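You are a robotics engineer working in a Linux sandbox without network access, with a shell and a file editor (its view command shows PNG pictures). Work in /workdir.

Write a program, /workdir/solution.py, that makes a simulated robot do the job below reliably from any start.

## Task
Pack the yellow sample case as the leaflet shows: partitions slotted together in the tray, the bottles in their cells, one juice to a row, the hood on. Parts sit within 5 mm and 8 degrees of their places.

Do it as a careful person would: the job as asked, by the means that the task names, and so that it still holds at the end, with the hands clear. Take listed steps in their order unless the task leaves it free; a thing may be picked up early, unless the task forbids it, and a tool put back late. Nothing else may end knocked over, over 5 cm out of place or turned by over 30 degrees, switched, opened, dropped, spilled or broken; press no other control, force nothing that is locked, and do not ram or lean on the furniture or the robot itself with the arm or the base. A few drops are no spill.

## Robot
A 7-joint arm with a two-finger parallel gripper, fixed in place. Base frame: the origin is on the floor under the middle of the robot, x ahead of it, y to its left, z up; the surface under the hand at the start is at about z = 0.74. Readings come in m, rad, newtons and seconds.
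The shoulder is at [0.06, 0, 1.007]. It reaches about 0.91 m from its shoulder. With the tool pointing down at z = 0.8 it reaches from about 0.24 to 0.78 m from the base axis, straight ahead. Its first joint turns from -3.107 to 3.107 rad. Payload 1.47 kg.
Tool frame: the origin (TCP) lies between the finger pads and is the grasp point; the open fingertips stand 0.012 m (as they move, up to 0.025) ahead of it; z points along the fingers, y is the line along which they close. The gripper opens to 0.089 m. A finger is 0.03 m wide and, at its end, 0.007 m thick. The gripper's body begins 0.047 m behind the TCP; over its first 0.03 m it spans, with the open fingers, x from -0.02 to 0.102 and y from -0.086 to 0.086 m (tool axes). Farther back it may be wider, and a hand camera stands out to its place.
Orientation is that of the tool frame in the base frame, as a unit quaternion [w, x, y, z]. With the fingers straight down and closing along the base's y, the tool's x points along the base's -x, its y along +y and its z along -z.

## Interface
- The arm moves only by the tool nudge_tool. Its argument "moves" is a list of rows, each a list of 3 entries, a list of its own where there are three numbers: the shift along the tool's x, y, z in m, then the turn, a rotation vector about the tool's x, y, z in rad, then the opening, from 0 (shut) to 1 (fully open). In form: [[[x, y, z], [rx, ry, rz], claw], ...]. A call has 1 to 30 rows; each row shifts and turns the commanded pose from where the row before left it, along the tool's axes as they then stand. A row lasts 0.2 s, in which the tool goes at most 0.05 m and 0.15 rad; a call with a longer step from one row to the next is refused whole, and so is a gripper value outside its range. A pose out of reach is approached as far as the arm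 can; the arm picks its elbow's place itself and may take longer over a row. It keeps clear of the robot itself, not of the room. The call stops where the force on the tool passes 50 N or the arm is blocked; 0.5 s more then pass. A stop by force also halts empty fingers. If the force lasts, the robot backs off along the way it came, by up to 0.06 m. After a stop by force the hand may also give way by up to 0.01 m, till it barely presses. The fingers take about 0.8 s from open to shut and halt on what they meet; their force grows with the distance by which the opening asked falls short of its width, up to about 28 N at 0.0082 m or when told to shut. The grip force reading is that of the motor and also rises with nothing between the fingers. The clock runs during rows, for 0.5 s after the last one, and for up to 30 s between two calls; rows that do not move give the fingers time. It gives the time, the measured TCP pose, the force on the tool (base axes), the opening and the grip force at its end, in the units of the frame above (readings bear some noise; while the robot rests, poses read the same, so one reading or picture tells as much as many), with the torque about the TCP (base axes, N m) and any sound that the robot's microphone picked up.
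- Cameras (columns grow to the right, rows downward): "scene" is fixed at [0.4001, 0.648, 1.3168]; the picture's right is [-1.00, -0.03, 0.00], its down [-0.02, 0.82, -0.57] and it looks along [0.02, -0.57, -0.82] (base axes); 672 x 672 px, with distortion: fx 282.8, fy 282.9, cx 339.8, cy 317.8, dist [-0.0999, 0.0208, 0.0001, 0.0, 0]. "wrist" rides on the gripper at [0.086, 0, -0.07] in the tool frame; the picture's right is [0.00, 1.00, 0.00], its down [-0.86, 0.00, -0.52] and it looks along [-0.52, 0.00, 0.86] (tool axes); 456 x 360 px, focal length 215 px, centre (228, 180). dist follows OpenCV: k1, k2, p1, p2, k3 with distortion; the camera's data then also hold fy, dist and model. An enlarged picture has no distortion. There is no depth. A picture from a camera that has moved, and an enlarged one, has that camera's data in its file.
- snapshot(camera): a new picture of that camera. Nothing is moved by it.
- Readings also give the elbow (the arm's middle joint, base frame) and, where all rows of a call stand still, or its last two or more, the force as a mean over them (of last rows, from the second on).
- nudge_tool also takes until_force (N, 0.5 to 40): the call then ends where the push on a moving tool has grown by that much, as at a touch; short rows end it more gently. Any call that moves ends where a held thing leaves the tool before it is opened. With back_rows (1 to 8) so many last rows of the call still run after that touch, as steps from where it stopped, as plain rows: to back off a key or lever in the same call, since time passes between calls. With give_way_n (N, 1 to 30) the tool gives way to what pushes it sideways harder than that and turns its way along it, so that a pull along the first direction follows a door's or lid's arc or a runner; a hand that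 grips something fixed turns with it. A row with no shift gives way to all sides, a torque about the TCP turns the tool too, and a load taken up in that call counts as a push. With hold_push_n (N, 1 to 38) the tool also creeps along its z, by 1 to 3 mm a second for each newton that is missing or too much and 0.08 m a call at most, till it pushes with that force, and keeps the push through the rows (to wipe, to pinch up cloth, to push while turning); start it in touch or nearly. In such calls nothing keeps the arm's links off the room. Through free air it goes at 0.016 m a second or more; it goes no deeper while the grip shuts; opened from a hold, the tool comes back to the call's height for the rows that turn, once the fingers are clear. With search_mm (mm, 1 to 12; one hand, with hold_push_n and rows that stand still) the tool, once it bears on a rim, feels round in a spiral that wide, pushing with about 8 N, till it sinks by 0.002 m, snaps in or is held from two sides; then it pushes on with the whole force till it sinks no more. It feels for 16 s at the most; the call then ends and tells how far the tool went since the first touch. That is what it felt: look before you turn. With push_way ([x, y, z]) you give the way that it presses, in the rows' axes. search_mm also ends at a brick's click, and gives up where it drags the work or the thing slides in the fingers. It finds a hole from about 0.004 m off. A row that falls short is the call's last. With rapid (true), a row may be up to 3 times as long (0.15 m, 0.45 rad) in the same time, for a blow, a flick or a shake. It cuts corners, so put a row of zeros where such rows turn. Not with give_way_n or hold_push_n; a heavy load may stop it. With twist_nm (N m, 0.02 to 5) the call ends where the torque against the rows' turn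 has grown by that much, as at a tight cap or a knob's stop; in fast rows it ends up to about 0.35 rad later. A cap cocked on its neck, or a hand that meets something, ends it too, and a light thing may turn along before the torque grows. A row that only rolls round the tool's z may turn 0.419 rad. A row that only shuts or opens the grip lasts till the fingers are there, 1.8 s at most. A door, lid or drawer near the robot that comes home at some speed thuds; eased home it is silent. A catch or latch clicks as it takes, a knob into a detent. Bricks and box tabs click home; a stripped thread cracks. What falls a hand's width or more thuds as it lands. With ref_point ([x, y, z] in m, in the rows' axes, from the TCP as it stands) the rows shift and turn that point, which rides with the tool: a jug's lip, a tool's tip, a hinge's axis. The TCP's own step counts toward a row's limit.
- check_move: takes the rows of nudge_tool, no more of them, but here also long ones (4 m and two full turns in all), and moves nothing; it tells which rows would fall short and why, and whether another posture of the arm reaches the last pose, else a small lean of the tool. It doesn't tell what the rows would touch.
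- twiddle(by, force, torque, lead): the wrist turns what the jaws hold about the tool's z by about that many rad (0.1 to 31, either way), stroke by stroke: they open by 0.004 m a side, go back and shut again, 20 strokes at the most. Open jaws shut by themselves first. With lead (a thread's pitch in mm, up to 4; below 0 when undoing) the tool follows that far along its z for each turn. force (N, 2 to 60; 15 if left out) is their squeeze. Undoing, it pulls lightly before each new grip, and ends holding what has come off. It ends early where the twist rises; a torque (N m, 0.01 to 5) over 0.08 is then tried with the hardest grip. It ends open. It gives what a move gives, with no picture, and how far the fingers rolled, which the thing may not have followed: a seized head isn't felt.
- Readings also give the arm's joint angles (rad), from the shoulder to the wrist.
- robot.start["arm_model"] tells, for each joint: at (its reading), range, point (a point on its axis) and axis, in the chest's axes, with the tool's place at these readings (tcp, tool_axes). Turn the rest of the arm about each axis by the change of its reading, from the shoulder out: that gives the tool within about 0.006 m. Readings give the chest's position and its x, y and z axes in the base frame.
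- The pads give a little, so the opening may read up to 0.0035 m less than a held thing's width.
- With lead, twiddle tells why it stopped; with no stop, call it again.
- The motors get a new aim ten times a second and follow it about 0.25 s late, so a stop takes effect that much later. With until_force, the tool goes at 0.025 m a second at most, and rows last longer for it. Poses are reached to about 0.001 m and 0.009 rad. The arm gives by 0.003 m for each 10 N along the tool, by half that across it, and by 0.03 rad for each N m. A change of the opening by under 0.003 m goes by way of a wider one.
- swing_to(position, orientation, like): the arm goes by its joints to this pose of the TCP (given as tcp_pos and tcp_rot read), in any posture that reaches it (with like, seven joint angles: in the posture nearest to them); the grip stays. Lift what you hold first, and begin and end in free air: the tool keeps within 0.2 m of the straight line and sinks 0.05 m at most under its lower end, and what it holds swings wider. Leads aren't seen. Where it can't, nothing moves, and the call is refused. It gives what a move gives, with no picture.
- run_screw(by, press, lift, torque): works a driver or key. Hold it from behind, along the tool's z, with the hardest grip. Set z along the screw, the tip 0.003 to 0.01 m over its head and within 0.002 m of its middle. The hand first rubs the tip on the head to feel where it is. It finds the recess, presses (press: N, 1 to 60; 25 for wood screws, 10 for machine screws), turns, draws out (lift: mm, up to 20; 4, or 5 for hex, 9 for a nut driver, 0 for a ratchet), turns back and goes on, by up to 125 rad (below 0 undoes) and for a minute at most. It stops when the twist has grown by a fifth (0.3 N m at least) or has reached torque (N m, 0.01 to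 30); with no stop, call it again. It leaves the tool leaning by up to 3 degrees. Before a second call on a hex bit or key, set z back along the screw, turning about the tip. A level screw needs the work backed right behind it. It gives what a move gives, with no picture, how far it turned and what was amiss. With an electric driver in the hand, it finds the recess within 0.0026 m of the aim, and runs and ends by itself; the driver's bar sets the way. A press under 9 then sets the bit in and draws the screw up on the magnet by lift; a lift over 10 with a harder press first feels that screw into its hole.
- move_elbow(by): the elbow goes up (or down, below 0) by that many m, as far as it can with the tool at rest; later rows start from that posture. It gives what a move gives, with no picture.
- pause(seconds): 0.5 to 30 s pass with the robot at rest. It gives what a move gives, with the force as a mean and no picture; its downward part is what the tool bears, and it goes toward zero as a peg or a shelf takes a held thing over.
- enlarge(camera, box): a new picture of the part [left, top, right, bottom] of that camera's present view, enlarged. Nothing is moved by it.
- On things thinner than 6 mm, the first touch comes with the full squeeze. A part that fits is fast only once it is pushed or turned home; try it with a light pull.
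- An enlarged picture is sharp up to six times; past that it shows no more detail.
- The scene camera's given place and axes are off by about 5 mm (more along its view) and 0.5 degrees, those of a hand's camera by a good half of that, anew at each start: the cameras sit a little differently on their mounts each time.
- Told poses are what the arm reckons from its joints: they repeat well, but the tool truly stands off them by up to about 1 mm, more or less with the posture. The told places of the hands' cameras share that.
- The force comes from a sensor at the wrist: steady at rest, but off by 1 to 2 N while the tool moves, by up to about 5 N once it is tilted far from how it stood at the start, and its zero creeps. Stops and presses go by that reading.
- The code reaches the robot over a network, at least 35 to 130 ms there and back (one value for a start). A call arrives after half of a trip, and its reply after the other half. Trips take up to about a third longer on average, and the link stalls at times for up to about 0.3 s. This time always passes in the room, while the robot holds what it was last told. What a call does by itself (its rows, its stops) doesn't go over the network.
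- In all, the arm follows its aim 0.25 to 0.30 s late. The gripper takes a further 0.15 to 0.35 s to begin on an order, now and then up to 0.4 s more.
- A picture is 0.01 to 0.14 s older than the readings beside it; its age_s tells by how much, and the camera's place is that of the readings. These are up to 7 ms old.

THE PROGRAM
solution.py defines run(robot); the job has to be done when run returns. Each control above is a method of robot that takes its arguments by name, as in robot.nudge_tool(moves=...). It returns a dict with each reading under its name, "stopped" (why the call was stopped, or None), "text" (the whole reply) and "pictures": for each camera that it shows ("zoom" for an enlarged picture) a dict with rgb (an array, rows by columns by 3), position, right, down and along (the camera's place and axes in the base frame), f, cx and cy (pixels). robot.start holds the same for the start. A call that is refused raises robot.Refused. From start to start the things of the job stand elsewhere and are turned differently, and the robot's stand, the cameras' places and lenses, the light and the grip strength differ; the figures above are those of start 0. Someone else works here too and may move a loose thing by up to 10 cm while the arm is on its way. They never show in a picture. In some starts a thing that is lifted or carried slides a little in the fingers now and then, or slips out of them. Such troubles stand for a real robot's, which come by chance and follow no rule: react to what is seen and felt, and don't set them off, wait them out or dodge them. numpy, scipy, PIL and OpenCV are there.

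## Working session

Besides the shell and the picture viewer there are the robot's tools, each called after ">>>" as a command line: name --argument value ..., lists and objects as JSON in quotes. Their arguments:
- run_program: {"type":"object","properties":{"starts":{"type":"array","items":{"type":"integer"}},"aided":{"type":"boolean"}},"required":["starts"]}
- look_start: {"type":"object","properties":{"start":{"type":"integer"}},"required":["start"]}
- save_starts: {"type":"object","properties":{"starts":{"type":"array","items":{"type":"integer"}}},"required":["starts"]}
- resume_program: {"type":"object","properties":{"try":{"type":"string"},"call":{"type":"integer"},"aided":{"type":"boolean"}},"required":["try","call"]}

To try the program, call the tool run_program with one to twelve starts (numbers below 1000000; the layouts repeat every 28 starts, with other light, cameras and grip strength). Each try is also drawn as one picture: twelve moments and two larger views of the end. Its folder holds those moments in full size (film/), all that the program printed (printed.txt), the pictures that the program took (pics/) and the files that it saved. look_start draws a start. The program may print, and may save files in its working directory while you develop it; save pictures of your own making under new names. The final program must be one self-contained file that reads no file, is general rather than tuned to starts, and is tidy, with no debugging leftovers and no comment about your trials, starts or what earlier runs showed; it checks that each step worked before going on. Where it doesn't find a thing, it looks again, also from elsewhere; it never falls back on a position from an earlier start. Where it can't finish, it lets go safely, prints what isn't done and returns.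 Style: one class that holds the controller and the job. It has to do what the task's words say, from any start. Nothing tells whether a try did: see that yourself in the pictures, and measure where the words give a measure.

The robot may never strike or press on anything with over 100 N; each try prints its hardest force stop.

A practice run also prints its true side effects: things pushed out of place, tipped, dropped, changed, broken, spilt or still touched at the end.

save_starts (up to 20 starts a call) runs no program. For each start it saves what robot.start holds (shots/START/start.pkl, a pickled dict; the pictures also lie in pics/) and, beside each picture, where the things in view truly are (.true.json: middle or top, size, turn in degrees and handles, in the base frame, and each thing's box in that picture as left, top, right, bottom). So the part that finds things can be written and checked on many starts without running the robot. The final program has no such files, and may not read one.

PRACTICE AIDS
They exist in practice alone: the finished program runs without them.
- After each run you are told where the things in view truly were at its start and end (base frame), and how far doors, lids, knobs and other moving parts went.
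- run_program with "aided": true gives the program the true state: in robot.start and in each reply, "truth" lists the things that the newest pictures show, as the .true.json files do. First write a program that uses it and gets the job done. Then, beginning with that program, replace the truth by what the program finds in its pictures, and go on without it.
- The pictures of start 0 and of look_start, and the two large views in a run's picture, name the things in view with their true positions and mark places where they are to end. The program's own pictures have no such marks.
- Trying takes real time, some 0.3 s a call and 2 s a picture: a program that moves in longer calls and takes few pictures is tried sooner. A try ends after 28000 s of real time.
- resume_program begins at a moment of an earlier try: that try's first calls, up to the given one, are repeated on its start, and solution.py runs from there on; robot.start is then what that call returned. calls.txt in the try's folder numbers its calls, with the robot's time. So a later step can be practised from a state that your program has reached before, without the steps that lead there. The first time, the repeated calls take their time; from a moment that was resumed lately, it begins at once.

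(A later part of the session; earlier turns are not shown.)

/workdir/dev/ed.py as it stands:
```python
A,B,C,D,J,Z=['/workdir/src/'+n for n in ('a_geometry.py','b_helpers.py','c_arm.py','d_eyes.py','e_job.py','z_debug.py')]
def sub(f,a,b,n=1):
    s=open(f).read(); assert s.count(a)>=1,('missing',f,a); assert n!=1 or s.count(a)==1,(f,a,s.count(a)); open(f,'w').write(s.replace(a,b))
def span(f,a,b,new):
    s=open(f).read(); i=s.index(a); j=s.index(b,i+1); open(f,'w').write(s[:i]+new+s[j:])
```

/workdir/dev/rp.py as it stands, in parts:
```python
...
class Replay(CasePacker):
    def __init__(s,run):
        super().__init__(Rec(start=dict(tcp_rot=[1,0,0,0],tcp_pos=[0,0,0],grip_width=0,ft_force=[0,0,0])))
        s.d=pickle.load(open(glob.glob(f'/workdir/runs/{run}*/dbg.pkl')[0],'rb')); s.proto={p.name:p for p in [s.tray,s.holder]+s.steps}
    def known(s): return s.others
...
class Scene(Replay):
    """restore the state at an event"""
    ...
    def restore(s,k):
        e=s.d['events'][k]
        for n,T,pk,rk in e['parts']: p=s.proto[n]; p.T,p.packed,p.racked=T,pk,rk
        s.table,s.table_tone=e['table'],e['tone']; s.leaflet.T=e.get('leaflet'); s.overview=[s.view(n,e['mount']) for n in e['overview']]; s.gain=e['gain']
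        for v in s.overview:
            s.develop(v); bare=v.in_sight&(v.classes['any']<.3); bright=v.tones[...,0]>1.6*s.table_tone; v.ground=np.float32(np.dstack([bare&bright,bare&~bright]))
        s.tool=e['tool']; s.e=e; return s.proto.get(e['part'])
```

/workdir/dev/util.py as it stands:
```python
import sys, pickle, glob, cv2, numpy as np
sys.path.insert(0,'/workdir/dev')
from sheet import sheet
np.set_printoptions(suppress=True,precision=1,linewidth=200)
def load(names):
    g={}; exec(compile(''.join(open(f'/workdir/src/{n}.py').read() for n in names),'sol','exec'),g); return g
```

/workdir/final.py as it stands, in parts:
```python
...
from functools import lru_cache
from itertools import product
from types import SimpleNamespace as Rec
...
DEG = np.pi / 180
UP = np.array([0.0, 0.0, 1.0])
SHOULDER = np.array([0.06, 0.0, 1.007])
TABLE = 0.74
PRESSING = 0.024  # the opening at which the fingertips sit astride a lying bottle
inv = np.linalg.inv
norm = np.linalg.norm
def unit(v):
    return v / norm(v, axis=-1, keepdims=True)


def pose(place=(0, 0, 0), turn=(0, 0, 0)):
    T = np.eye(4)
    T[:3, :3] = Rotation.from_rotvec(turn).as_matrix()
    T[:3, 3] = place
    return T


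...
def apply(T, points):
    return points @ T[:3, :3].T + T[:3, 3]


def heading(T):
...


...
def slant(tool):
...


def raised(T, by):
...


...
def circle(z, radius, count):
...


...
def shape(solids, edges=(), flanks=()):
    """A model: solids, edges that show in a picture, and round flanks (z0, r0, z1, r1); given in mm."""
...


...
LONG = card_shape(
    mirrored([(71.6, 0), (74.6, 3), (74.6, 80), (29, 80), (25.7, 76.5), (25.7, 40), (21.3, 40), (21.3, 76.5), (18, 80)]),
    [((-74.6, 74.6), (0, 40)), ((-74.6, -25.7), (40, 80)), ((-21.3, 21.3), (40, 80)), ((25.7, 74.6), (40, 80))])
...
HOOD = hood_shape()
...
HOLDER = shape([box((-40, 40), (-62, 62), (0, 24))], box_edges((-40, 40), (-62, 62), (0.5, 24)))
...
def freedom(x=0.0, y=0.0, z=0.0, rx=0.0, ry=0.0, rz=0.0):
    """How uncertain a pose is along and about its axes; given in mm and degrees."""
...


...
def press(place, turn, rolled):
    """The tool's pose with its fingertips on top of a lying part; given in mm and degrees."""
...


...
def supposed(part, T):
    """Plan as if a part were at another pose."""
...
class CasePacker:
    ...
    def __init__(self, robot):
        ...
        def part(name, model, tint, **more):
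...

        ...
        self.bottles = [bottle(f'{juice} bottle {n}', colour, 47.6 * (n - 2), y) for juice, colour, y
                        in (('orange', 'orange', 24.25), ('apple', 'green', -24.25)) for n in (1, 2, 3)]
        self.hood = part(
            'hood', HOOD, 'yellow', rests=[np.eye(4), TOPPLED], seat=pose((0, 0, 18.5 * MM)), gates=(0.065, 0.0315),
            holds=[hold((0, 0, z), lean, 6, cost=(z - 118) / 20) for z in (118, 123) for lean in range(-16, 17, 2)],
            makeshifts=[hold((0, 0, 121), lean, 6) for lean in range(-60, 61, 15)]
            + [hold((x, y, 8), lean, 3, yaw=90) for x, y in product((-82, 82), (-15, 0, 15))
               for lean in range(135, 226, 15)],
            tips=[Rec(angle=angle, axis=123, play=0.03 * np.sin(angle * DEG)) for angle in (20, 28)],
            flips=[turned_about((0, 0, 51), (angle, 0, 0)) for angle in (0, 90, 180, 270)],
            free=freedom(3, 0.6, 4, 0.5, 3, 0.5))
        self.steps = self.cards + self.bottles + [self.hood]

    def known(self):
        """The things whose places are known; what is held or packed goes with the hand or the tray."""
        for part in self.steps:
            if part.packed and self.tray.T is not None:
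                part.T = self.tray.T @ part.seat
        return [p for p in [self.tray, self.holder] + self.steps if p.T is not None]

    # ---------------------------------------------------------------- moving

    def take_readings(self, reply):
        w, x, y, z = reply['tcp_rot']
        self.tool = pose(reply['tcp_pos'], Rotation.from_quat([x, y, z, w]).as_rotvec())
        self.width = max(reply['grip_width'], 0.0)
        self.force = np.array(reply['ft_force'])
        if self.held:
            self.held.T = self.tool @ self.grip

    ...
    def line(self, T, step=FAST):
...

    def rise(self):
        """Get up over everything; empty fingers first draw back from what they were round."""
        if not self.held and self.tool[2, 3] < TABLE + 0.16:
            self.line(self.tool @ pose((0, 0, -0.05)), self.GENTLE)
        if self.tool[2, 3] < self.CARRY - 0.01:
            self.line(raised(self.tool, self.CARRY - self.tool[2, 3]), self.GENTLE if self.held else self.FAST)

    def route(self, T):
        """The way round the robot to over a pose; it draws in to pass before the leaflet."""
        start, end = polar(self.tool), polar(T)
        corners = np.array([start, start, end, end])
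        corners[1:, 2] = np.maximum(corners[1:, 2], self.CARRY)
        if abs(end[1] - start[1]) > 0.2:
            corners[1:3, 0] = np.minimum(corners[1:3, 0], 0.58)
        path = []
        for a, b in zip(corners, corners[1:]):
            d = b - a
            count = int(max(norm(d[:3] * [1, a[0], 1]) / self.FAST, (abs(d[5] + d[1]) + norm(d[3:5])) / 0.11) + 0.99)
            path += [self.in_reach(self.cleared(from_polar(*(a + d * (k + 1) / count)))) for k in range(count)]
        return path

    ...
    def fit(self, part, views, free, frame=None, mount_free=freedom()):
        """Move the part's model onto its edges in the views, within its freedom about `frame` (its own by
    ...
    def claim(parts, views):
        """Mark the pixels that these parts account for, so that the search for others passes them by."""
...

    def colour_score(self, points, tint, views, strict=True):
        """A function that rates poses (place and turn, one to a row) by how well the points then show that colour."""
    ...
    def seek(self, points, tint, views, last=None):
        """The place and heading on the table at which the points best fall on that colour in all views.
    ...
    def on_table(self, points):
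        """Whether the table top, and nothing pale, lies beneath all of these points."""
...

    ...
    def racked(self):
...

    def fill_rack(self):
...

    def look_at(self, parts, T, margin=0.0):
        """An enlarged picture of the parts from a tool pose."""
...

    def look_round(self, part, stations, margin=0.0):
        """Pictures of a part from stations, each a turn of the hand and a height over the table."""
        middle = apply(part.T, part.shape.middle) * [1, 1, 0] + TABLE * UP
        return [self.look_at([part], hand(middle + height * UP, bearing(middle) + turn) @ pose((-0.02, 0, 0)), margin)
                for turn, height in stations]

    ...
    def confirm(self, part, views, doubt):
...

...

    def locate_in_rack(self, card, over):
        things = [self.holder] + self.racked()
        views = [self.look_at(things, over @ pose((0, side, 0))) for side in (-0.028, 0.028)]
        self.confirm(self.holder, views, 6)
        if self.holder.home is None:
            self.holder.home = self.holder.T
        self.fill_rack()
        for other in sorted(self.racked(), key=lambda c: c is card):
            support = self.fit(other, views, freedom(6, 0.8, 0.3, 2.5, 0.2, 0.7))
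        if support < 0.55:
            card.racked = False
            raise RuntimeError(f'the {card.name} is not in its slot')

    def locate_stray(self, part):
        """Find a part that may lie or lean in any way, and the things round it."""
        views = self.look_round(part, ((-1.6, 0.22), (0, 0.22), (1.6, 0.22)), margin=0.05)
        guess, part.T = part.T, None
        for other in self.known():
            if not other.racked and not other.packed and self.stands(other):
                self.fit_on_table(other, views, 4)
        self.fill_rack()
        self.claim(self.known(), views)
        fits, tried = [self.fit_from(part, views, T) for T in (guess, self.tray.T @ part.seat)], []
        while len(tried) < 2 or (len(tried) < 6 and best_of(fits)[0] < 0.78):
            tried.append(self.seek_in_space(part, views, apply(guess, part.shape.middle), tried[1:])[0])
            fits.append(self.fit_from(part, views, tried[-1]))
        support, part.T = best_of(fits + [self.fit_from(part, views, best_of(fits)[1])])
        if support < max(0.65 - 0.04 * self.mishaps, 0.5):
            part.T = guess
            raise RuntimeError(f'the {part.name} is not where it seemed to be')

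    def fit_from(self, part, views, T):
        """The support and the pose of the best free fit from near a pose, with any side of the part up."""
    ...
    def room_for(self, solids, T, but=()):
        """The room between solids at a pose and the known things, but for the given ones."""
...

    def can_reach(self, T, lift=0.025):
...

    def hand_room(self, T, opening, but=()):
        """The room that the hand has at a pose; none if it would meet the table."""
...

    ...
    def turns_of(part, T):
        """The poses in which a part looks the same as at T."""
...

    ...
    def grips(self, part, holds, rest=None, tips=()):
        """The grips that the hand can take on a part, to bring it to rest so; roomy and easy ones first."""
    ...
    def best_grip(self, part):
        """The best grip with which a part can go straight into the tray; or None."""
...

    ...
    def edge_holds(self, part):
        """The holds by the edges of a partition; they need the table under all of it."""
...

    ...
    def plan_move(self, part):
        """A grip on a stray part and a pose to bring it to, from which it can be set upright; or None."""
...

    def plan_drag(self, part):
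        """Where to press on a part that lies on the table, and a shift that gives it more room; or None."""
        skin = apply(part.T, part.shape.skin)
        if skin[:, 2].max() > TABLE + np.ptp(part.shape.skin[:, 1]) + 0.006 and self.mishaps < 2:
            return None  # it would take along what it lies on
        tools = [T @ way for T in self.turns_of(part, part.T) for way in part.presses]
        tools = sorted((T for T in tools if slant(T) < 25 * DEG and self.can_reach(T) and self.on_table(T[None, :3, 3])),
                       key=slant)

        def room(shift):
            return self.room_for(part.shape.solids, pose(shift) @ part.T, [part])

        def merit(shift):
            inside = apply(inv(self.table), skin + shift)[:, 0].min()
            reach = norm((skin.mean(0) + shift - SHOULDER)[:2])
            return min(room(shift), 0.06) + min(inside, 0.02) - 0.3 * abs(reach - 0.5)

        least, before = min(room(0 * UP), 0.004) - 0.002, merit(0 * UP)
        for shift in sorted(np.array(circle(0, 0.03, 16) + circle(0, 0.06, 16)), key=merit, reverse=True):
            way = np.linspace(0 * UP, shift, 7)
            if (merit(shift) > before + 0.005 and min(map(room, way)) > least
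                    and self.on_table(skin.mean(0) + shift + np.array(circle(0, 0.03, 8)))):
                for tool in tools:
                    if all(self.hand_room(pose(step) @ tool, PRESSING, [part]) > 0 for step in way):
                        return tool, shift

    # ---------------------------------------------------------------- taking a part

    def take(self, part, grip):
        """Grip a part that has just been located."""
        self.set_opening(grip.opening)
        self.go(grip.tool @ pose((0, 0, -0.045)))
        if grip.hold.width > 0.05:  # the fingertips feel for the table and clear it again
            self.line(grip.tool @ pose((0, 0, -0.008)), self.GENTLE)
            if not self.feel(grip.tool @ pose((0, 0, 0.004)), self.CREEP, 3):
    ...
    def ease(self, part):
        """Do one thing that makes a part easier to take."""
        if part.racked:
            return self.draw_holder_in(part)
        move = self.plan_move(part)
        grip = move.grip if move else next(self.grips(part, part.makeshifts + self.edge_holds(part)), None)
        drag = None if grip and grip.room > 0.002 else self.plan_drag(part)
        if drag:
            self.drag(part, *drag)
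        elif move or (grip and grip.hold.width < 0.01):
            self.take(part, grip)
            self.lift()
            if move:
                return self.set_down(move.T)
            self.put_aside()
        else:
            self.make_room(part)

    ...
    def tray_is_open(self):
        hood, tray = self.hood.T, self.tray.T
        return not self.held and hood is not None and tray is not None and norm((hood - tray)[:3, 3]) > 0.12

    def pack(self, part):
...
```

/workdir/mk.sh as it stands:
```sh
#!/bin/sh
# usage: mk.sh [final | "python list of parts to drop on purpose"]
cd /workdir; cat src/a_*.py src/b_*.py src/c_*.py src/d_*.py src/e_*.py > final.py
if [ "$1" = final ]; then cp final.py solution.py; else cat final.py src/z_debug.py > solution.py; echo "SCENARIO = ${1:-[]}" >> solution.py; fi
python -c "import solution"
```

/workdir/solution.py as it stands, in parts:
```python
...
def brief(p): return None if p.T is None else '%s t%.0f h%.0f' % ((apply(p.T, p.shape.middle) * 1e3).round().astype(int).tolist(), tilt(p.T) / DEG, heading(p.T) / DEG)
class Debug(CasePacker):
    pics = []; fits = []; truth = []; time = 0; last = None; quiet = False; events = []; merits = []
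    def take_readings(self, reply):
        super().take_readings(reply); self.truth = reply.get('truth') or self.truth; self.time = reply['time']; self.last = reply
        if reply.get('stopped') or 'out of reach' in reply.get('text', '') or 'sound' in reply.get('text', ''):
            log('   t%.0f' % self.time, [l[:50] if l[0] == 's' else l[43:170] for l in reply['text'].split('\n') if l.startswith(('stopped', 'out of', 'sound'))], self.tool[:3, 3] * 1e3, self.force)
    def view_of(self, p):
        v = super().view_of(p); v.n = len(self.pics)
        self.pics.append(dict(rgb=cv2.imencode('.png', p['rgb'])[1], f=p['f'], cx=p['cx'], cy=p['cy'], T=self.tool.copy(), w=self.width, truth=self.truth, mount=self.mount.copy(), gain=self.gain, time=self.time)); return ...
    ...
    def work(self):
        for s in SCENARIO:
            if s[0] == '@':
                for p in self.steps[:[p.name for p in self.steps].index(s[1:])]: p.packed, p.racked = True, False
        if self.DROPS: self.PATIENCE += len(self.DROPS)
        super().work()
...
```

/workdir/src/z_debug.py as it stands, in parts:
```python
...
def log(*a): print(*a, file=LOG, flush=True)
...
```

```bash
cd /workdir && for s in 328 335; do echo == $s; grep -A12 -m1 "SURVEY" runs/042_start$s/log.txt | head -1 | cut -c1-200; grep "test drop hood\|NOTE stray\|sound\|grasp hood\|set_down" runs/042_start$s/log.txt | cut -c1-170 | head -20; done; echo; grep -A1 "SURVEY" runs/042_start336/log.txt | cut -c1-170 | sed -n 4,14p; sed -n 146,163p runs/042_start334/log.txt | cut -c1-250
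```

```text
== 328
SURVEY e0 [0, 1, 2, 3, 4, 5] y97 y95 y97 b75 g62 g0 g51 g0 g49 g0 o96 o29 o92 o30 o86 o6 table 350 45.6
   grasp hood slant 0 roll -1.17 stretch 0.575 w 6.0 F 27.4 z 870.1 [-0.1 -0.3  0. ] q [ 0.2  0.7 -0.3  1.4  0.2  1.1  1.1]
NOTE test drop hood [ 579.9  356.2 1015.3]
NOTE stray e2 hood [604, 340, 804] t0 h-18 ERR [-0.8  0.4 -1.3] yaw 0.2 tilt 0.4/0 f96
   grasp hood slant 0 roll -0.87 stretch 0.577 w 6.0 F 27.1 z 868.2 [ 0.2 -0.2  0.5] q [-0.1  0.7  0.1  1.4 -0.1  1.1  0.9]
NOTE test drop hood [ 314.3  618.9 1032.6]
NOTE stray e4 hood [377, 546, 794] t90 h47 ERR [-0.3  0.5 -1.4] yaw 0.0 tilt 90.1/90 f107
NOTE  grasp hood slant 63 roll -0.23 stretch 0.519 w 16.0 F 28.0 z 802.6 [ 2.6 -0.1  2.2] q [-0.6  0.8  0.3  1.6  1.   1.1 -0.8]
NOTE test drop hood [ 287.7  621.5 1018.8]
NOTE stray e8 hood [242, 646, 794] t90 h-50 ERR [ -59.   701.  -488.3] yaw -22.8 tilt 90.0/19 f108
NOTE stray e10 hood [251, 637, 794] t90 h-51 ERR [ -52.1  701.  -489. ] yaw -23.7 tilt 90.0/19 f109
== 335
SURVEY e0 [0, 1, 2, 3, 4, 5] y90 y85 y96 b71 g55 g17 g52 g0 g34 g0 S24 o85 o79 o74 o60 o51 o29 table 402 45.5
   grasp hood slant 0 roll -0.17 stretch 0.547 w 6.1 F 27.2 z 870.8 [-0.2  0.  -0.3] q [ 0.2  0.6 -0.2  1.5  0.1  1.   0.1]
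NOTE test drop hood [ 447.1  503.8 1006.4]
NOTE stray e2 hood [457, 498, 804] t0 h-131 ERR [ 0.5  0.1 -1.2] yaw -0.2 tilt 0.1/0 f96
   grasp hood slant 0 roll -0.05 stretch 0.571 w 6.1 F 27.0 z 868.8 [ 0.1 -0.2 -0.2] q [-0.2  0.7  0.2  1.4 -0.1  1.1  0.1]
NOTE test drop hood [ 383.8  566.6 1005. ]
NOTE stray e4 hood [474, 503, 795] t90 h-122 ERR [-0.1 -0.8 -0.7] yaw 0.0 tilt 90.3/90 f107
NOTE  grasp hood slant 72 roll 0.03 stretch 0.625 w 12.9 F 28.1 z 801.3 [-0.5  0.1  4.1] q [-0.6  1.3  0.5  0.9  0.7  1.4 -0.6]
NOTE test drop hood [ 311.   622.1 1031.2]
NOTE stray e6 hood [447, 733, 831] t120 h47 ERR [-351.1  198.  -957.3] yaw 0.0 tilt 119.8/148 f118
NOTE stray e8 hood [370, 728, 806] t0 h85 ERR [ 340.5 -520.6  748.5] yaw 0.0 tilt 0.0/148 f119
NOTE stray e10 hood [392, 718, 806] t0 h-5 ERR [542.5 333.9 748.5] yaw 0.0 tilt 0.0/148 f130
NOTE stray e12 hood [385, 683, 806] t0 h-139 ERR [-587.6  183.3  748.5] yaw 0.0 tilt 0.0/148 f131
NOTE stray e14 hood [359, 702, 806] t0 h51 ERR [ 544.4 -252.2  748.5] yaw 0.0 tilt 0.0/148 f132

SURVEY e1 [70, 71, 72, 73, 74, 75] y87 y87 y50 b83 table 300 0.5
   tray [403, 344, 765] t0 h-120; holde [421, 548, 752] t0 h-72; hood [379, -81, 806] t0 h75
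--
SURVEY e4 [81, 82, 83, 84, 85, 86] y88 y91 y45 b80 table 301 0.3
   tray [401, 344, 765] t0 h-120; holde [421, 548, 752] t0 h-72; hood [556, 40, 806] t0 h-12
--
SURVEY e6 [92, 93, 94, 95, 96, 97] y87 y90 y42 b72 table 300 0.3
   tray [403, 342, 765] t0 h-119; holde [421, 548, 752] t0 h-72; hood [557, 32, 806] t0 h-13
--
SURVEY e8 [103, 104, 105, 106, 107, 108] y87 y91 y46 b80 table 302 0.4
   tray [403, 343, 765] t0 h-119; holde [421, 548, 752] t0 h-72; hood [555, 32, 806] t0 h-13
SURVEY e3 [81, 82, 83, 84, 85, 86] y69 y75 S97 y37 b82 table 350 45.1
   tray [389, 505, 765] t0 h-67; holde [120, 691, 752] t0 h-49; hood [378, 520, 896] t98 h-126
PACK hood t637
TROUBLE t653 the arm fell short of a pose ['check_packed', 'look_round', 'look_at', 'go', 'line', 'follow']
SURVEY e4 [88, 89, 90, 91, 92, 93] y76 y73 y51 b79 table 349 45.2
   tray [389, 505, 765] t0 h-67; holde [120, 691, 752] t0 h-49; hood [431, 567, 806] t0 h-137
PACK hood t679
  f97 t704 hood  [94, 95, 96] 0.25 d [0. 0. 0.] [ 0.  0. -0.] ERR [ 23.  -55.9 -48.5] yaw 0.0 tilt 0.0/78
NOTE stray e5 hood [431, 567, 806] t0 h-137 ERR [ 23.  -55.9 -48.5] yaw 0.0 tilt 0.0/78 f97
TROUBLE t704 the hood is not where it seemed to be ['fetch', 'locate', 'locate_stray', 'locate_stray']
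SURVEY e6 [97, 98, 99, 100, 101, 102] y68 y69 S89 y55 b83 table 350 45.1
   tray [392, 506, 765] t0 h-69; holde [120, 691, 752] t0 h-49; hood [481, 542, 853] t79 h99
PACK hood t745
  f98 t770 hood  [103, 104, 105] 0.71 d [ 0.2 -1.9  3.7] [-0.3 -2.2 -1.4] ERR [-0.2  0.1 -0.6] yaw 0.0 tilt 77.4/78
NOTE stray e7 hood [485, 541, 854] t77 h95 ERR [-0.2  0.1 -0.6] yaw 0.0 tilt 77.4/78 f98
NOTE ease e8 hood t770
   t787 ['stopped in row 2: the held thing left the tool; th'] [498.3 530.7 985.4] [-0.8  0.1  1.5]
TROUBLE t787 the arm met something on its way ['fetch', 'ease', 'ease', 'take', 'go', 'travel', 'rise', 'line']
```

```bash
cd /workdir && python - <<'EOF'
import glob,cv2,numpy as np
ims=[]
for s,ks in (('328',(8,9,10)),('335',(8,9,10)),('333',(9,10,11)),('334',(7,8,9))):
    fs=sorted(glob.glob(f'runs/042_start{s}/film/*.png'))
    for k in ks:
        im=cv2.imread(fs[k]); im=cv2.resize(im,(500,500)); cv2.putText(im,s+' '+fs[k].split('/')[-1],(5,20),0,.7,(0,255,255),2); ims.append(im)
cv2.imwrite('/tmp/s.png',np.vstack([np.hstack(ims[i:i+3]) for i in range(0,12,3)]))
EOF
```

```text
(no output)
```

View /tmp/s.png

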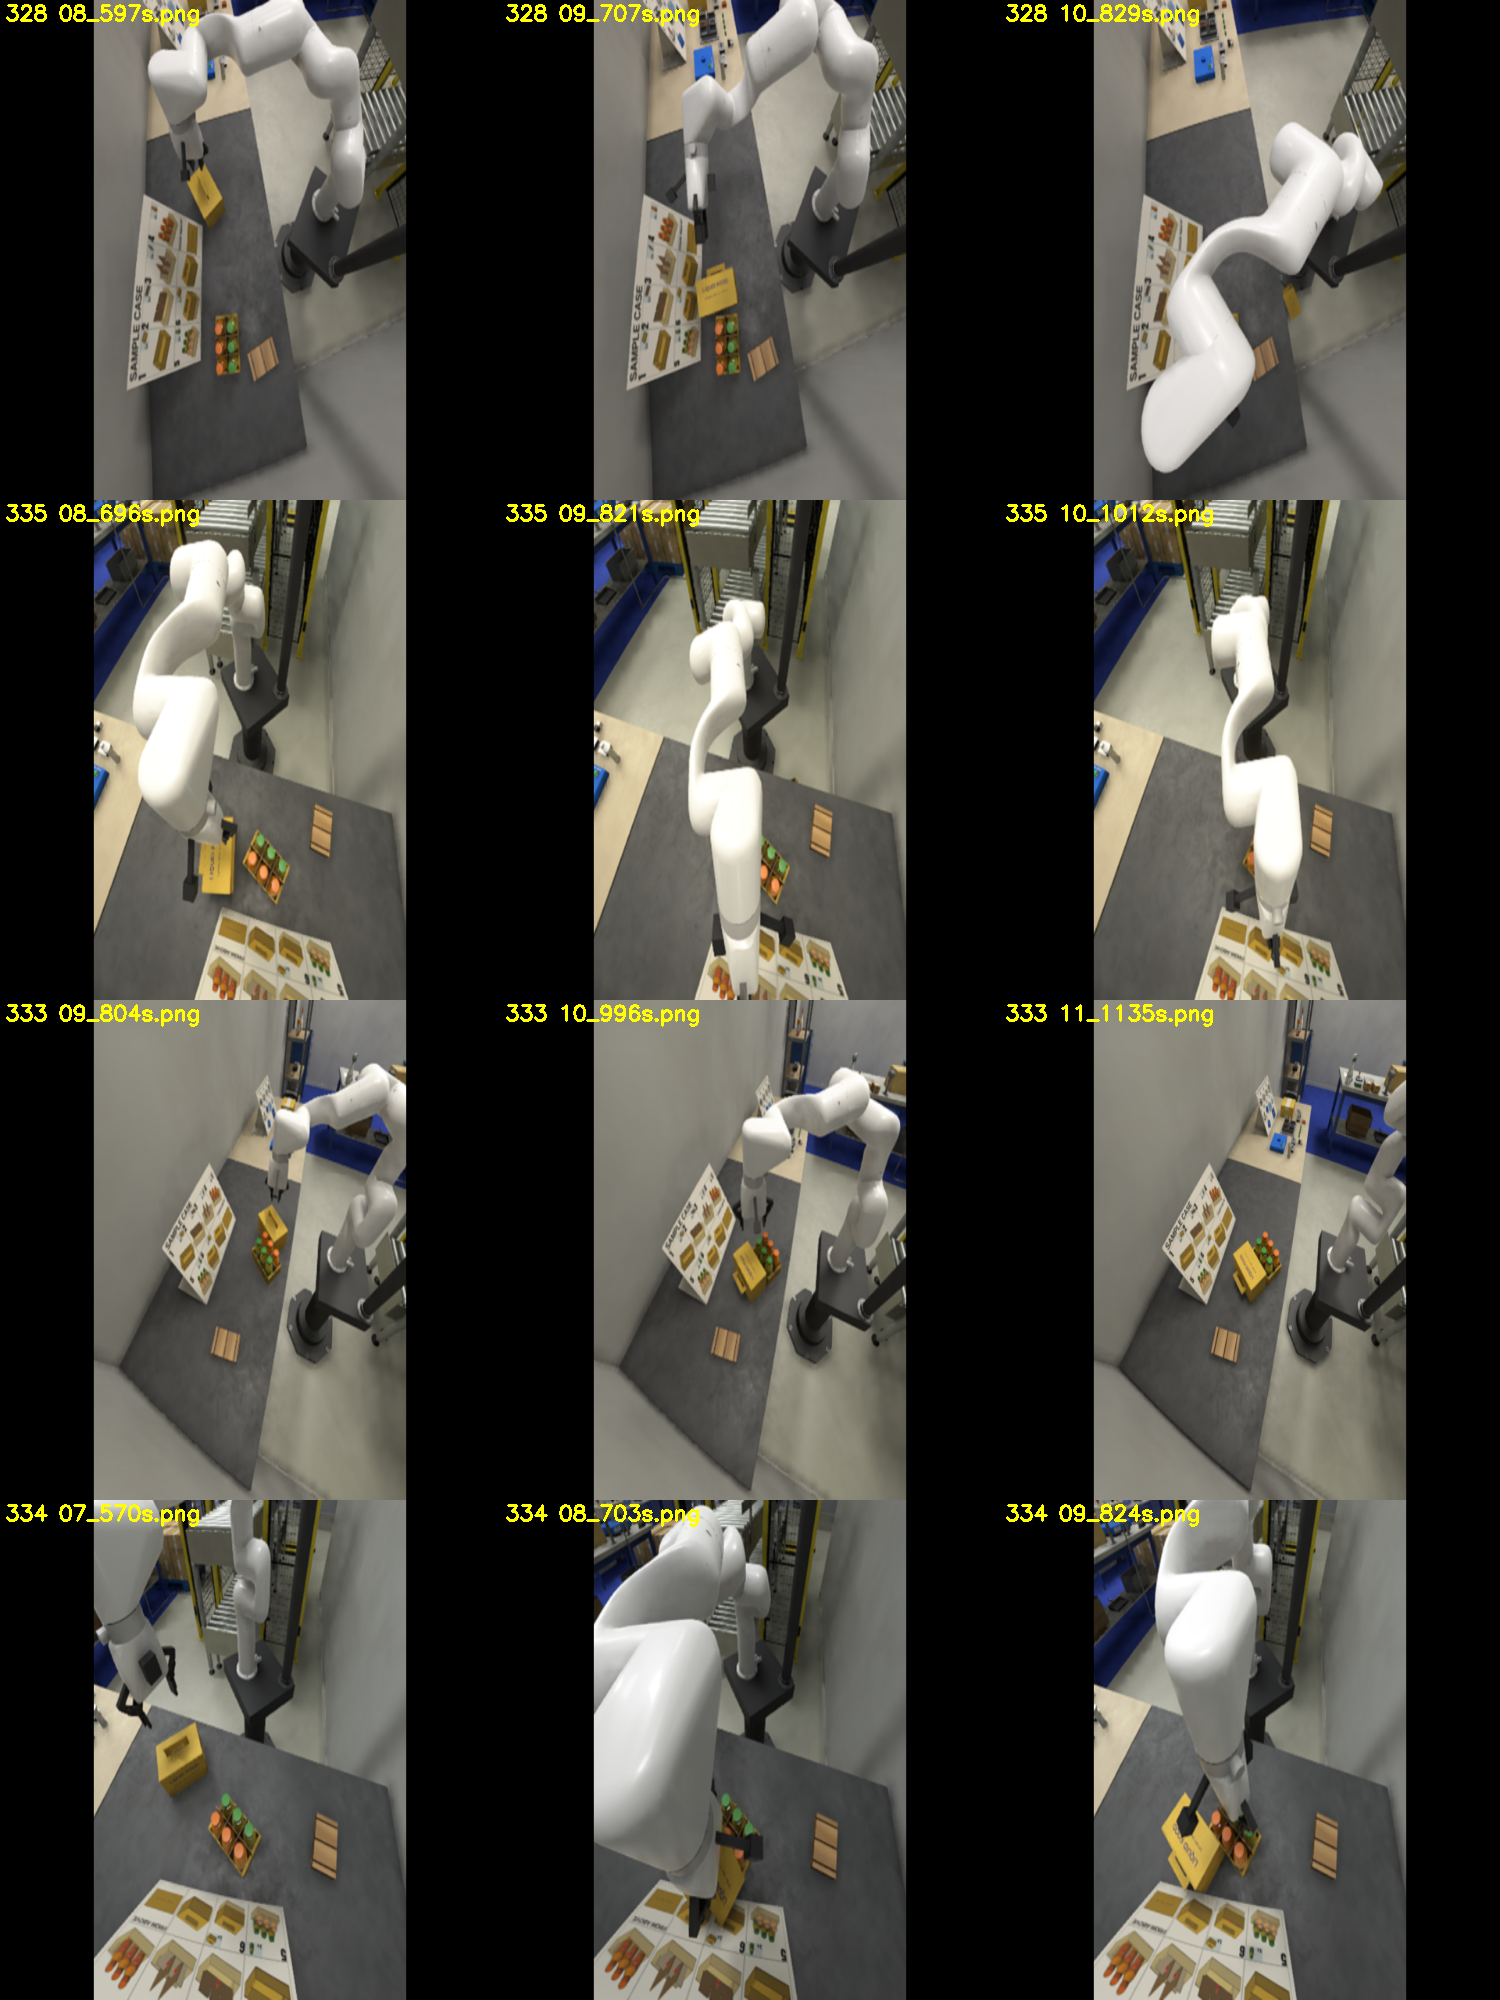

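```bash
cd /workdir/dev && export OMP_NUM_THREADS=1 && cat > t16.py <<'EOF'
# first survey: holder found the right way round?
from rp import *
np.set_printoptions(precision=1,suppress=True,linewidth=200)
ds=sorted(glob.glob('/workdir/runs/03[3456]*')+glob.glob('/workdir/runs/042*'))
for d in ds[int(sys.argv[1])::2]:
    r=Scene(d.split('/')[-1]); r.restore(0); V=r.overview; r.mount=r.e['mount']
    r.claim([r.hood,r.tray],V)
    pts=np.vstack([HOLDER.skin]+[apply(c.slot,c.shape.skin) for c in r.cards])
    tr=[t for v in V for t in v.truth if t['name']=='long partition'][0]
    out=[]
    for k in range(4):
        T,m=r.seek(pts,'brown',V); ok=norm(apply(T@r.cards[0].slot,LONG.middle)-tr['centre'])<.04
        sc=r.colour_score(pts,'brown',V); g=np.array([np.r_[T[:3,3],0,0,heading(T)+a] for a in (0,np.pi)]); s=sc(g)
        out.append('%s%.2f/%.2f'%('' if ok else 'WRONG ',*s))
    print(d[-12:],' '.join(out),flush=True)
EOF
(python t16.py 0 > /tmp/a0 & python t16.py 1 > /tmp/a1; wait); cat /tmp/a0 /tmp/a1 | sort | awk '/WRONG/{print} {n++} END{print n}'; sort /tmp/a0 | head -8
```

```text
033_start307 0.78/0.52 WRONG 0.62/0.66 0.64/0.49 0.72/0.51
46
033_start281 0.81/0.68 0.79/0.72 0.81/0.62 0.83/0.66
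033_start293 0.89/0.69 0.91/0.77 0.91/0.69 0.88/0.72
033_start300 0.75/0.52 0.64/0.57 0.67/0.49 0.74/0.55
033_start307 0.78/0.52 WRONG 0.62/0.66 0.64/0.49 0.72/0.51
034_start283 0.74/0.54 0.72/0.59 0.68/0.50 0.75/0.54
034_start285 0.71/0.58 0.72/0.69 0.70/0.52 0.77/0.57
034_start287 0.73/0.48 0.71/0.60 0.68/0.49 0.70/0.51
034_start289 0.77/0.53 0.61/0.58 0.68/0.52 0.74/0.55
```

```bash
cd /workdir && grep -h -B3 "slipped out" runs/0[23]*/log.txt runs/04*/log.txt | grep -c . ; python - <<'EOF'
import glob,re
for f in sorted(glob.glob('/workdir/runs/0[2-4]*/log.txt')):
    L=open(f).read().split('\n')
    for i,l in enumerate(L):
        if 'slipped out' in l:
            g=[x for x in L[max(0,i-6):i] if 'grasp' in x]; s=[x for x in L[max(0,i-2):i] if 'stopped' in x or 'sound' in x]
            w=re.findall(r"'(\w+)'",l)
            print(f.split('/')[-2][:12],l.split('the ')[1][:12],'/'.join(x for x in w if x not in('follow','send','pack'))[:50],re.search(r'\] (\[.*?\])',s[-1])[1] if s else '')
EOF
```

```text
149
020_start117 short partit fetch/ease/ease/lift/rise/line 
028_start118 orange bottl fetch/lift/line 
028_start118 orange bottl fetch/ease/ease/set_down/set_down/go/line [353.2 319.7 977.5]
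028_start118 orange bottl fetch/lift/line 
028_start120 orange bottl fetch/lift/line 
029_start117 short partit fetch/ease/ease/lift/rise/line [ 98.  622.7 983.9]
029_start117 short partit fetch/ease/ease/put_aside/set_down/set_down/feel [198.5 600.7 830.5]
029_start117 short partit put_in/travel [ 261.9  544.1 1010.4]
029_start121 apple bottle fetch/ease/ease/move_bottle_from/lift/line 
029_start121 apple bottle fetch/ease/ease/move_bottle_from/put_aside/set_dow 
030_start122 orange bottl fetch/ease/ease/make_room/move_bottle_from/lift/ri [418.  275.2 895.5]
033_start281 orange bottl fetch/lift/line 
033_start282 apple bottle fetch/lift/line 
033_start282 hood slipped fetch/lift/rise/line 
033_start282 hood slipped fetch/lift/rise/line [ 546.   264.8 1008. ]
034_start283 hood slipped put_in/put_in/aim/look_at/go/travel [ 442.2  183.6 1009.6]
034_start286 apple bottle put_in/put_in/aim/look_at/go/travel [ 553.8   49.7 1011.1]
034_start289 hood slipped fetch/lift/rise/line [ 551.1  272.2 1010.8]
035_start296 apple bottle fetch/lift/rise/line [418.9 296.9 970.9]
035_start303 apple bottle fetch/lift/rise/line [415.3 264.9 940.5]
035_start303 apple bottle fetch/lift/rise/line [410.9 269.  964. ]
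036_start309 orange bottl fetch/lift/rise/line [200.1 485.4 963.9]
036_start309 apple bottle fetch/lift/rise/line [179.6 568.5 955.1]
036_start314 orange bottl put_in/put_in/aim/look_at/go/travel [ 450.7  133.7 1010.6]
036_start318 hood slipped fetch/lift/rise/line [573.7 108.9 956.6]
036_start327 long partiti put_in/put_in/aim/look_at/go/travel [ 419.   442.1 1008.9]
042_start332 apple bottle fetch/lift/rise/line [343.  186.9 963.7]
042_start332 apple bottle fetch/ease/ease/lift/rise/line [243.8 184.  815.3]
042_start336 hood slipped fetch/ease/ease/set_down/set_down/go/travel [ 446.6 -228.7 1009.1]
042_start337 hood slipped fetch/lift/rise/line 
```

```bash
cd /workdir && cat > /tmp/e2.py <<'EOF'
from ed import *
span(D, "    def locate_in_rack(self", "    def locate_stray", '''    def locate_in_rack(self, card, over):
        things = [self.holder] + self.racked()
        views = [self.look_at(things, over @ pose((0, side, 0))) for side in (-0.028, 0.028)]
        self.confirm(self.holder, views, 6)
        if self.holder.home is None:
            self.holder.home = self.holder.T
        as_found, turned = self.turns_of(self.holder, self.holder.T)
        if_turned = self.fit_rack(turned, card, views)
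        supports = self.fit_rack(as_found, card, views)
        if sum(if_turned) > sum(supports) + 0.2:
            self.holder.T = turned
            raise RuntimeError('the holder stands the other way round')
        if supports[-1] < 0.55:
            card.racked = False
            raise RuntimeError(f'the {card.name} is not in its slot')

    def fit_rack(self, T, last, views):
        """Measure the partitions in their slots, with the holder at a pose. Gives their supports."""
        self.holder.T = T
        self.fill_rack()
        return [self.fit(card, views, freedom(6, 0.8, 0.3, 2.5, 0.2, 0.7))
                for card in sorted(self.racked(), key=lambda card: card is last)]

''')
sub(D, """        fits, tried = [self.fit_from(part, views, T) for T in (guess, self.tray.T @ part.seat)], []
""", """        likely, tried = [guess, self.tray.T @ part.seat], []
        if part.tint == 'brown' and self.holder.T is not None:
            likely.append(self.holder.T @ part.slot)
        fits = [self.fit_from(part, views, T) for T in likely if norm(apply(T - guess, part.shape.middle)) < 0.08]
""")
sub(D, """        middle = apply(part.T, part.shape.middle) * [1, 1, 0] + TABLE * UP
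""", """        middle = apply(part.T, part.shape.middle) * [1, 1, 0] + (TABLE + self.pile()) * UP
""")
sub(C, """    # ---------------------------------------------------------------- moving
""", '''    def pile(self):
        """By how much the things on the table reach higher than the packed case would."""
        tops = [apply(p.T, p.shape.skin)[:, 2].max() for p in self.known() if p is not self.held]
        return max(max(tops, default=0) - TABLE - 0.15, 0)

    # ---------------------------------------------------------------- moving
''')
sub(C, """        if self.tool[2, 3] < self.CARRY - 0.01:
            self.line(raised(self.tool, self.CARRY - self.tool[2, 3]), self.GENTLE if self.held else self.FAST)
""", """        way_up = self.CARRY + self.pile() - self.tool[2, 3]
        if way_up > 0.01:
            self.line(raised(self.tool, way_up), self.GENTLE if self.held else self.FAST)
""")
sub(C, "np.maximum(corners[1:, 2], self.CARRY)", "np.maximum(corners[1:, 2], self.CARRY + self.pile())")
sub(C, """            tips=[Rec(angle=angle, axis=123,""", """            presses=[press((x, 54 * side, 50), (90 * side, 0, 0), rolled)
                     for x, side, rolled in product((0, -40, 40), (1, -1), range(0, 360, 90))],
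            tips=[Rec(angle=angle, axis=123,""")
sub(J, """        hood, tray = self.hood.T, self.tray.T
        return not self.held and hood is not None and tray is not None and norm((hood - tray)[:3, 3]) > 0.12
""", """        if self.held or self.hood.T is None or self.tray.T is None:
            return False
        return norm((apply(self.hood.T, HOOD.middle) - self.tray.T[:3, 3])[:2]) > 0.12
""")
span(J, "    def plan_drag(self, part):", "    # ---------------------------------------------------------------- taking", '''    def drags(self, part):
        """The ways to drag a part that lies on the table: where to press, the shift, and how much better
        the part then lies; the best first."""
        skin = apply(part.T, part.shape.skin)
        if skin[:, 2].max() > TABLE + np.ptp(part.shape.skin[:, 1]) + 0.006 and self.mishaps < 2:
            return  # it would take along what it lies on
        tools = [T @ way for T in self.turns_of(part, part.T) for way in part.presses]
        tools = [T for T in tools if slant(T) < 25 * DEG and self.can_reach(T) and self.on_table(T[None, :3, 3])]

        def room(shift):
            return self.room_for(part.shape.solids, pose(shift) @ part.T, [part])

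        def merit(shift):
            inside = apply(inv(self.table), skin + shift)[:, 0].min()
            reach = norm((skin.mean(0) + shift - SHOULDER)[:2])
            return min(room(shift), 0.06) + min(inside, 0.02) - 0.3 * abs(reach - 0.5)

        shifts = circle(0, 0.03, 16) + circle(0, 0.06, 16)
        if part is self.hood:  # dragged across, it would roll over
            shifts = [way * unit(part.T[:3, 0] * [1, 1, 0]) for way in (-0.12, -0.08, 0.08, 0.12)]
        least, before = min(room(0 * UP), 0.004) - 0.002, merit(0 * UP)
        for shift in sorted(np.array(shifts), key=merit, reverse=True):
            way = np.linspace(0 * UP, shift, 7)
            if min(map(room, way)) > least and self.on_table(skin.mean(0) + shift + np.array(circle(0, 0.03, 8))):
                for tool in sorted(tools, key=slant):
                    if all(self.hand_room(pose(step) @ tool, PRESSING, [part]) > 0 for step in way):
                        yield Rec(tool=tool, shift=shift, gain=merit(shift) - before)
                        break

    def plan_drag(self, part):
        """A drag after which a part can be taken, or else one that gives it more room; or None."""
        drags = list(islice(self.drags(part), 6))
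        for drag in drags:
            with supposed(part, pose(drag.shift) @ part.T):
                if self.best_grip(part) or self.plan_move(part):
                    return drag
        return next((drag for drag in drags if drag.gain > 0.005), None)

''')
sub(J, "self.drag(part, *drag)", "self.drag(part, drag.tool, drag.shift)")
sub(A, "from itertools import product", "from itertools import islice, product")
EOF
PYTHONPATH=dev python /tmp/e2.py && ./mk.sh "['@hood']" && cd dev && export OMP_NUM_THREADS=1 && cat > t17.py <<'EOF'
# replay all 'ease' events: what would be planned now
from rp import *
np.set_printoptions(precision=1,suppress=True,linewidth=200)
class S(Scene):
    def joints_allow(s,T): return True
for run in sys.argv[1].split(','):
  for d in sorted(glob.glob(f'/workdir/runs/{run}*')):
    try: r=S(d.split('/')[-1])
    except Exception: continue
    for k,e in enumerate(r.d['events']):
        if e['kind']!='ease': continue
        p=r.restore(k)
        if p.racked or r.leaflet.T is None: continue
        t=time.time(); move=r.plan_move(p)
        grip=move.grip if move else next(r.grips(p,p.makeshifts+r.edge_holds(p)),None)
        if grip and grip.room>.002: continue
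        t1=time.time(); g=r.plan_drag(p); old=next((x for x in r.drags(p) if x.gain>.005),None)
        print(d[-12:],k,p.name,'move' if move else '-','%.1f %.1fs'%(t1-t,time.time()-t1),g and (g.shift*1e3,round(g.gain,3)),'| old',old and old.shift*1e3,flush=True)
EOF
timeout 500 python t17.py 042,035,032,031,030
```

```text
042_start333 11 hood - 0.3 0.3s (array([-67.3,  43.3,  -0. ]), np.float64(0.011)) | old [-67.3  43.3  -0. ]
042_start333 14 hood - 0.4 0.3s (array([-67.5,  42.9,   0. ]), np.float64(0.01)) | old [-67.5  42.9   0. ]
042_start333 17 hood - 0.4 1.8s (array([-67.4,  43. ,  -0. ]), np.float64(0.01)) | old [-67.4  43.   -0. ]
042_start333 20 hood - 0.5 0.4s (array([-67.3,  43.2,   0. ]), np.float64(0.01)) | old [-67.3  43.2   0. ]
042_start333 23 hood - 0.4 0.4s (array([-67.3,  43.3,  -0. ]), np.float64(0.011)) | old [-67.3  43.3  -0. ]
042_start336 10 hood move 0.3 0.0s None | old None
030_start116 5 long partition - 0.0 1.3s (array([-23. ,  55.4,   0. ]), np.float64(0.031)) | old [-23.   55.4   0. ]
030_start121 3 long partition - 0.1 0.0s None | old None
030_start121 9 long partition move 0.1 0.0s None | old None
030_start121 13 long partition move 0.1 0.0s None | old None
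030_start121 19 long partition move 0.1 0.0s None | old None
030_start122 3 long partition - 0.3 0.0s None | old None
030_start122 16 short partition 1 - 0.1 0.4s (array([-55.4,  23. ,   0. ]), np.float64(0.031)) | old [-55.4  23.    0. ]
030_start122 18 short partition 1 - 0.1 0.4s (array([-60.,   0.,   0.]), np.float64(0.016)) | old [-60.   0.   0.]
030_start122 26 short partition 2 move 0.1 2.4s (array([21.2, 21.2,  0. ]), np.float64(-0.003)) | old None
```

```bash
cd /workdir && for s in 333:820 334:610 336:590; do awk -v t=${s#*:} '$2>t && $4=="snapshot"{print FILENAME,$0; exit}' runs/042_start${s%:*}/calls.txt; done; grep "TROUBLE" runs/042_start33[346]/log.txt | cut -c1-90 | grep "drop\|slip"
```

```text
runs/042_start333/calls.txt 602 832.9 s snapshot
runs/042_start334/calls.txt 466 622.3 s snapshot
runs/042_start336/calls.txt 477 599.1 s snapshot
runs/042_start333/log.txt:TROUBLE t579 test drop ['put_in']
runs/042_start333/log.txt:TROUBLE t734 test drop ['put_in']
runs/042_start333/log.txt:TROUBLE t824 test drop ['put_in']
runs/042_start334/log.txt:TROUBLE t522 test drop ['put_in']
runs/042_start334/log.txt:TROUBLE t613 test drop ['put_in']
runs/042_start334/log.txt:TROUBLE t947 test drop ['put_in']
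runs/042_start336/log.txt:TROUBLE t497 test drop ['put_in']
runs/042_start336/log.txt:TROUBLE t592 the hood slipped out of the fingers ['fetch', 'ease
```

```bash
cd /workdir && PYTHONPATH=dev python - <<'EOF'
from ed import *
sub(Z, """        if self.DROPS: self.PATIENCE""", """        if PRESET:
            self.mount, self.mishaps = np.array(PRESET['mount']), 1
            for p, (n, T, pk, rk) in zip([self.tray, self.holder] + self.steps, PRESET['parts']):
                p.packed, p.racked = pk, rk
                if p in (self.tray, self.holder): p.T, p.measured = np.array(T), True
            self.holder.home = self.holder.T
        if self.DROPS: self.PATIENCE""")
sub(Z, "class Debug(CasePacker):", "PRESET = None\nclass Debug(CasePacker):")
EOF
cat > dev/preset.py <<'EOF'
# python dev/preset.py RUN_startN time : append the state of the first survey after that time to solution.py; prints the call to resume from
import sys,pickle,glob
d=glob.glob(f'/workdir/runs/{sys.argv[1]}*')[0]; D=pickle.load(open(d+'/dbg.pkl','rb')); t=float(sys.argv[2])
e=next(e for e in D['events'] if e['kind']=='survey' and D['pics'][e['overview'][0]]['time']>t)
open('/workdir/solution.py','a').write('PRESET = %r\n'%dict(mount=e['mount'].tolist(),parts=[(n,None if T is None else T.tolist(),bool(pk),bool(rk)) for n,T,pk,rk in e['parts']]))
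print(next(l for l in open(d+'/calls.txt') if float(l.split()[1])>t and 'snapshot' in l))
EOF
./mk.sh && python dev/preset.py 042_start333 824
```

```text
602 832.9 s snapshot
```

>>> resume_program --try "042_start333" --call 602 --aided true

```text
start 333: the program ran to its end; ended at 1046 s after 137 calls; force stops 0; side effects: none; picture: runs/043_start333/film.png
truly, at the start (base frame, m): shelf tray middle [0.485, 0.177, 0.765], turned 146.0 degrees; long partition middle [0.626, 0.535, 0.786], turned -81.0 degrees; short partition middle [0.531, 0.52, 0.786], turned -81.0 degrees; short partition middle [0.579, 0.528, 0.786], turned -81.0 degrees; orange juice bottle middle [0.456, 0.541, 0.796], turned 177.0 degrees; orange juice bottle middle [0.619, 0.351, 0.796], turned -92.0 degrees; orange juice bottle middle [0.451, 0.349, 0.796], turned 120.0 degrees; apple juice bottle middle [0.659, 0.1, 0.796], turned 163.0 degrees; apple juice bottle middle [0.517, 0.035, 0.796], turned -103.0 degrees; apple juice bottle middle [0.39, 0.002, 0.796], turned -42.0 degrees; case hood middle [0.546, -0.1, 0.805], turned -99.0 degrees
truly, at the end (base frame, m): shelf tray middle [0.485, 0.177, 0.765], turned 146.0 degrees; case hood middle [0.486, 0.176, 0.824], turned 146.0 degrees; leaflet middle [0.842, 0.243, 0.873], turned -88.0 degrees; partition holder middle [0.577, 0.528, 0.752], turned -81.0 degrees
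The case is packed.
```

```bash
cd /workdir && grep -v "^  f" runs/043_start333/log.txt | cut -c1-190 | head -40; ./mk.sh && python dev/preset.py 042_start334 613
```

```text
SURVEY e0 [0, 1, 2, 3, 4, 5] y86 y91 y46 b89 table 350 0.2
   tray [485, 176, 765] t0 h146; holde [578, 529, 752] t0 h-81; hood [554, 266, 806] t0 h159
PACK hood t853
NOTE stray e1 hood [564, 286, 794] t88 h147 ERR [ 0.3 -0.3 -0.5] yaw 0.0 tilt 87.7/90 f0
NOTE ease e2 hood t876
NOTE drag hood [-67.3  43.2  -0. ] slant 2
   t892 ['stopped in row 5: the force on the tool changed by'] [553.5 270.1 874.3] [0.6 0.5 0.8]
NOTE stray e3 hood [497, 327, 794] t88 h146 ERR [-0.1 -0.1 -0.6] yaw 0.0 tilt 87.6/90 f1
NOTE ease e4 hood t926
NOTE  grasp hood slant 47 roll 0.21 stretch 0.254 w 2.9 F 25.2 z 784.3 [-0.5  2.1  1.3] q [-2.6 -0.7  2.3  2.7 -0.6 -1.1  0.5]
NOTE set_down hood [446.7  32.2 794. ] tilt 90 slant 45
   t967 ['stopped in row 10: the force on the tool changed b'] [516.3 -10.5 787.3] [ 0.6 -0.8 -1.6]
NOTE stray e5 hood [413, -22, 794] t90 h-32 ERR [-0.2  0.4 -0.2] yaw 0.0 tilt 90.4/90 f2
NOTE  grasp hood slant 72 roll -0.32 stretch 0.287 w 13.3 F 28.5 z 798.6 [-1.2  2.5  6.2] q [-2.3  1.7  1.1  2.6 -0.8  0.9  0.1]
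  lower_in True left -2.1 [ 0.6  0.4 -0.3]
466 622.3 s snapshot
```

>>> resume_program --try "042_start334" --call 466 --aided true

```text
start 334: the program ran to its end; ended at 719 s after 69 calls; force stops 0; side effects: none; picture: runs/044_start334/film.png
truly, at the start (base frame, m): shelf tray middle [0.387, 0.506, 0.765], turned 113.0 degrees; long partition middle [0.155, 0.72, 0.786], turned -50.0 degrees; short partition middle [0.081, 0.658, 0.786], turned -50.0 degrees; short partition middle [0.118, 0.689, 0.786], turned -50.0 degrees; orange juice bottle middle [0.431, 0.351, 0.796], turned -15.0 degrees; orange juice bottle middle [0.167, 0.437, 0.796], turned 44.0 degrees; orange juice bottle middle [0.268, 0.615, 0.796], turned 93.0 degrees; apple juice bottle middle [0.381, 0.273, 0.796], turned -146.0 degrees; apple juice bottle middle [0.229, 0.377, 0.796], turned -125.0 degrees; apple juice bottle middle [0.274, 0.442, 0.796], turned 48.0 degrees; case hood middle [0.519, 0.086, 0.805], turned -30.0 degrees
truly, at the end (base frame, m): case hood middle [0.388, 0.508, 0.824], turned 114.0 degrees; leaflet middle [0.545, 0.663, 0.873], turned -36.0 degrees; partition holder middle [0.118, 0.689, 0.752], turned -50.0 degrees
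The case is packed.
```

```bash
cd /workdir && grep -v "^  f" runs/044_start334/log.txt | cut -c1-190 | head -40; ./mk.sh && python dev/preset.py 042_start336 592
```

```text
SURVEY e0 [0, 1, 2, 3, 4, 5] y73 y78 S97 y41 b88 table 350 45.2
   tray [389, 505, 765] t0 h-67; holde [120, 691, 752] t0 h-49; hood [377, 516, 900] t87 h-126
PACK hood t644
NOTE stray e1 hood [379, 504, 918] t0 h53 ERR [-0.3 -0.  -2. ] yaw 0.4 tilt 0.4/0 f0
   grasp hood slant 0 roll -0.07 stretch 0.567 w 5.9 F 26.6 z 982.2 [-0.1 -0.2  0.3] q [ 0.1  0.4 -0.1  1.4  0.1  1.3  0. ]
  lower_in True left -1.8 [-0.1 -0.1 -0.5]
477 599.1 s snapshot
```

>>> resume_program --try "042_start336" --call 477 --aided true

```text
start 336: the program ran to its end; ended at 716 s after 81 calls; force stops 0; side effects: none; picture: runs/045_start336/film.png
truly, at the start (base frame, m): shelf tray middle [0.403, 0.342, 0.765], turned 60.0 degrees; long partition middle [0.467, 0.562, 0.786], turned -73.0 degrees; short partition middle [0.375, 0.533, 0.786], turned -73.0 degrees; short partition middle [0.421, 0.548, 0.786], turned -73.0 degrees; orange juice bottle middle [0.642, 0.581, 0.796], turned 164.0 degrees; orange juice bottle middle [0.582, 0.263, 0.796], turned 8.0 degrees; orange juice bottle middle [0.542, 0.524, 0.796], turned -170.0 degrees; apple juice bottle middle [0.399, 0.082, 0.796], turned -124.0 degrees; apple juice bottle middle [0.59, 0.13, 0.796], turned -64.0 degrees; apple juice bottle middle [0.511, 0.11, 0.796], turned 177.0 degrees; case hood middle [0.498, -0.127, 0.805], turned 78.0 degrees; partition holder middle [0.419, 0.547, 0.752], turned -73.0 degrees
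truly, at the end (base frame, m): case hood middle [0.403, 0.345, 0.824], turned 60.0 degrees; partition holder middle [0.42, 0.547, 0.752], turned -72.0 degrees; leaflet middle [0.765, 0.142, 0.873], turned -91.0 degrees
The case is packed.
```

```bash
cd /workdir && rm -rf old/src_v2e && cp -r src old/src_v2e && ./mk.sh "['long partition','short partition 2','orange bottle 2','apple bottle 3']"
```

```text
(no output)
```

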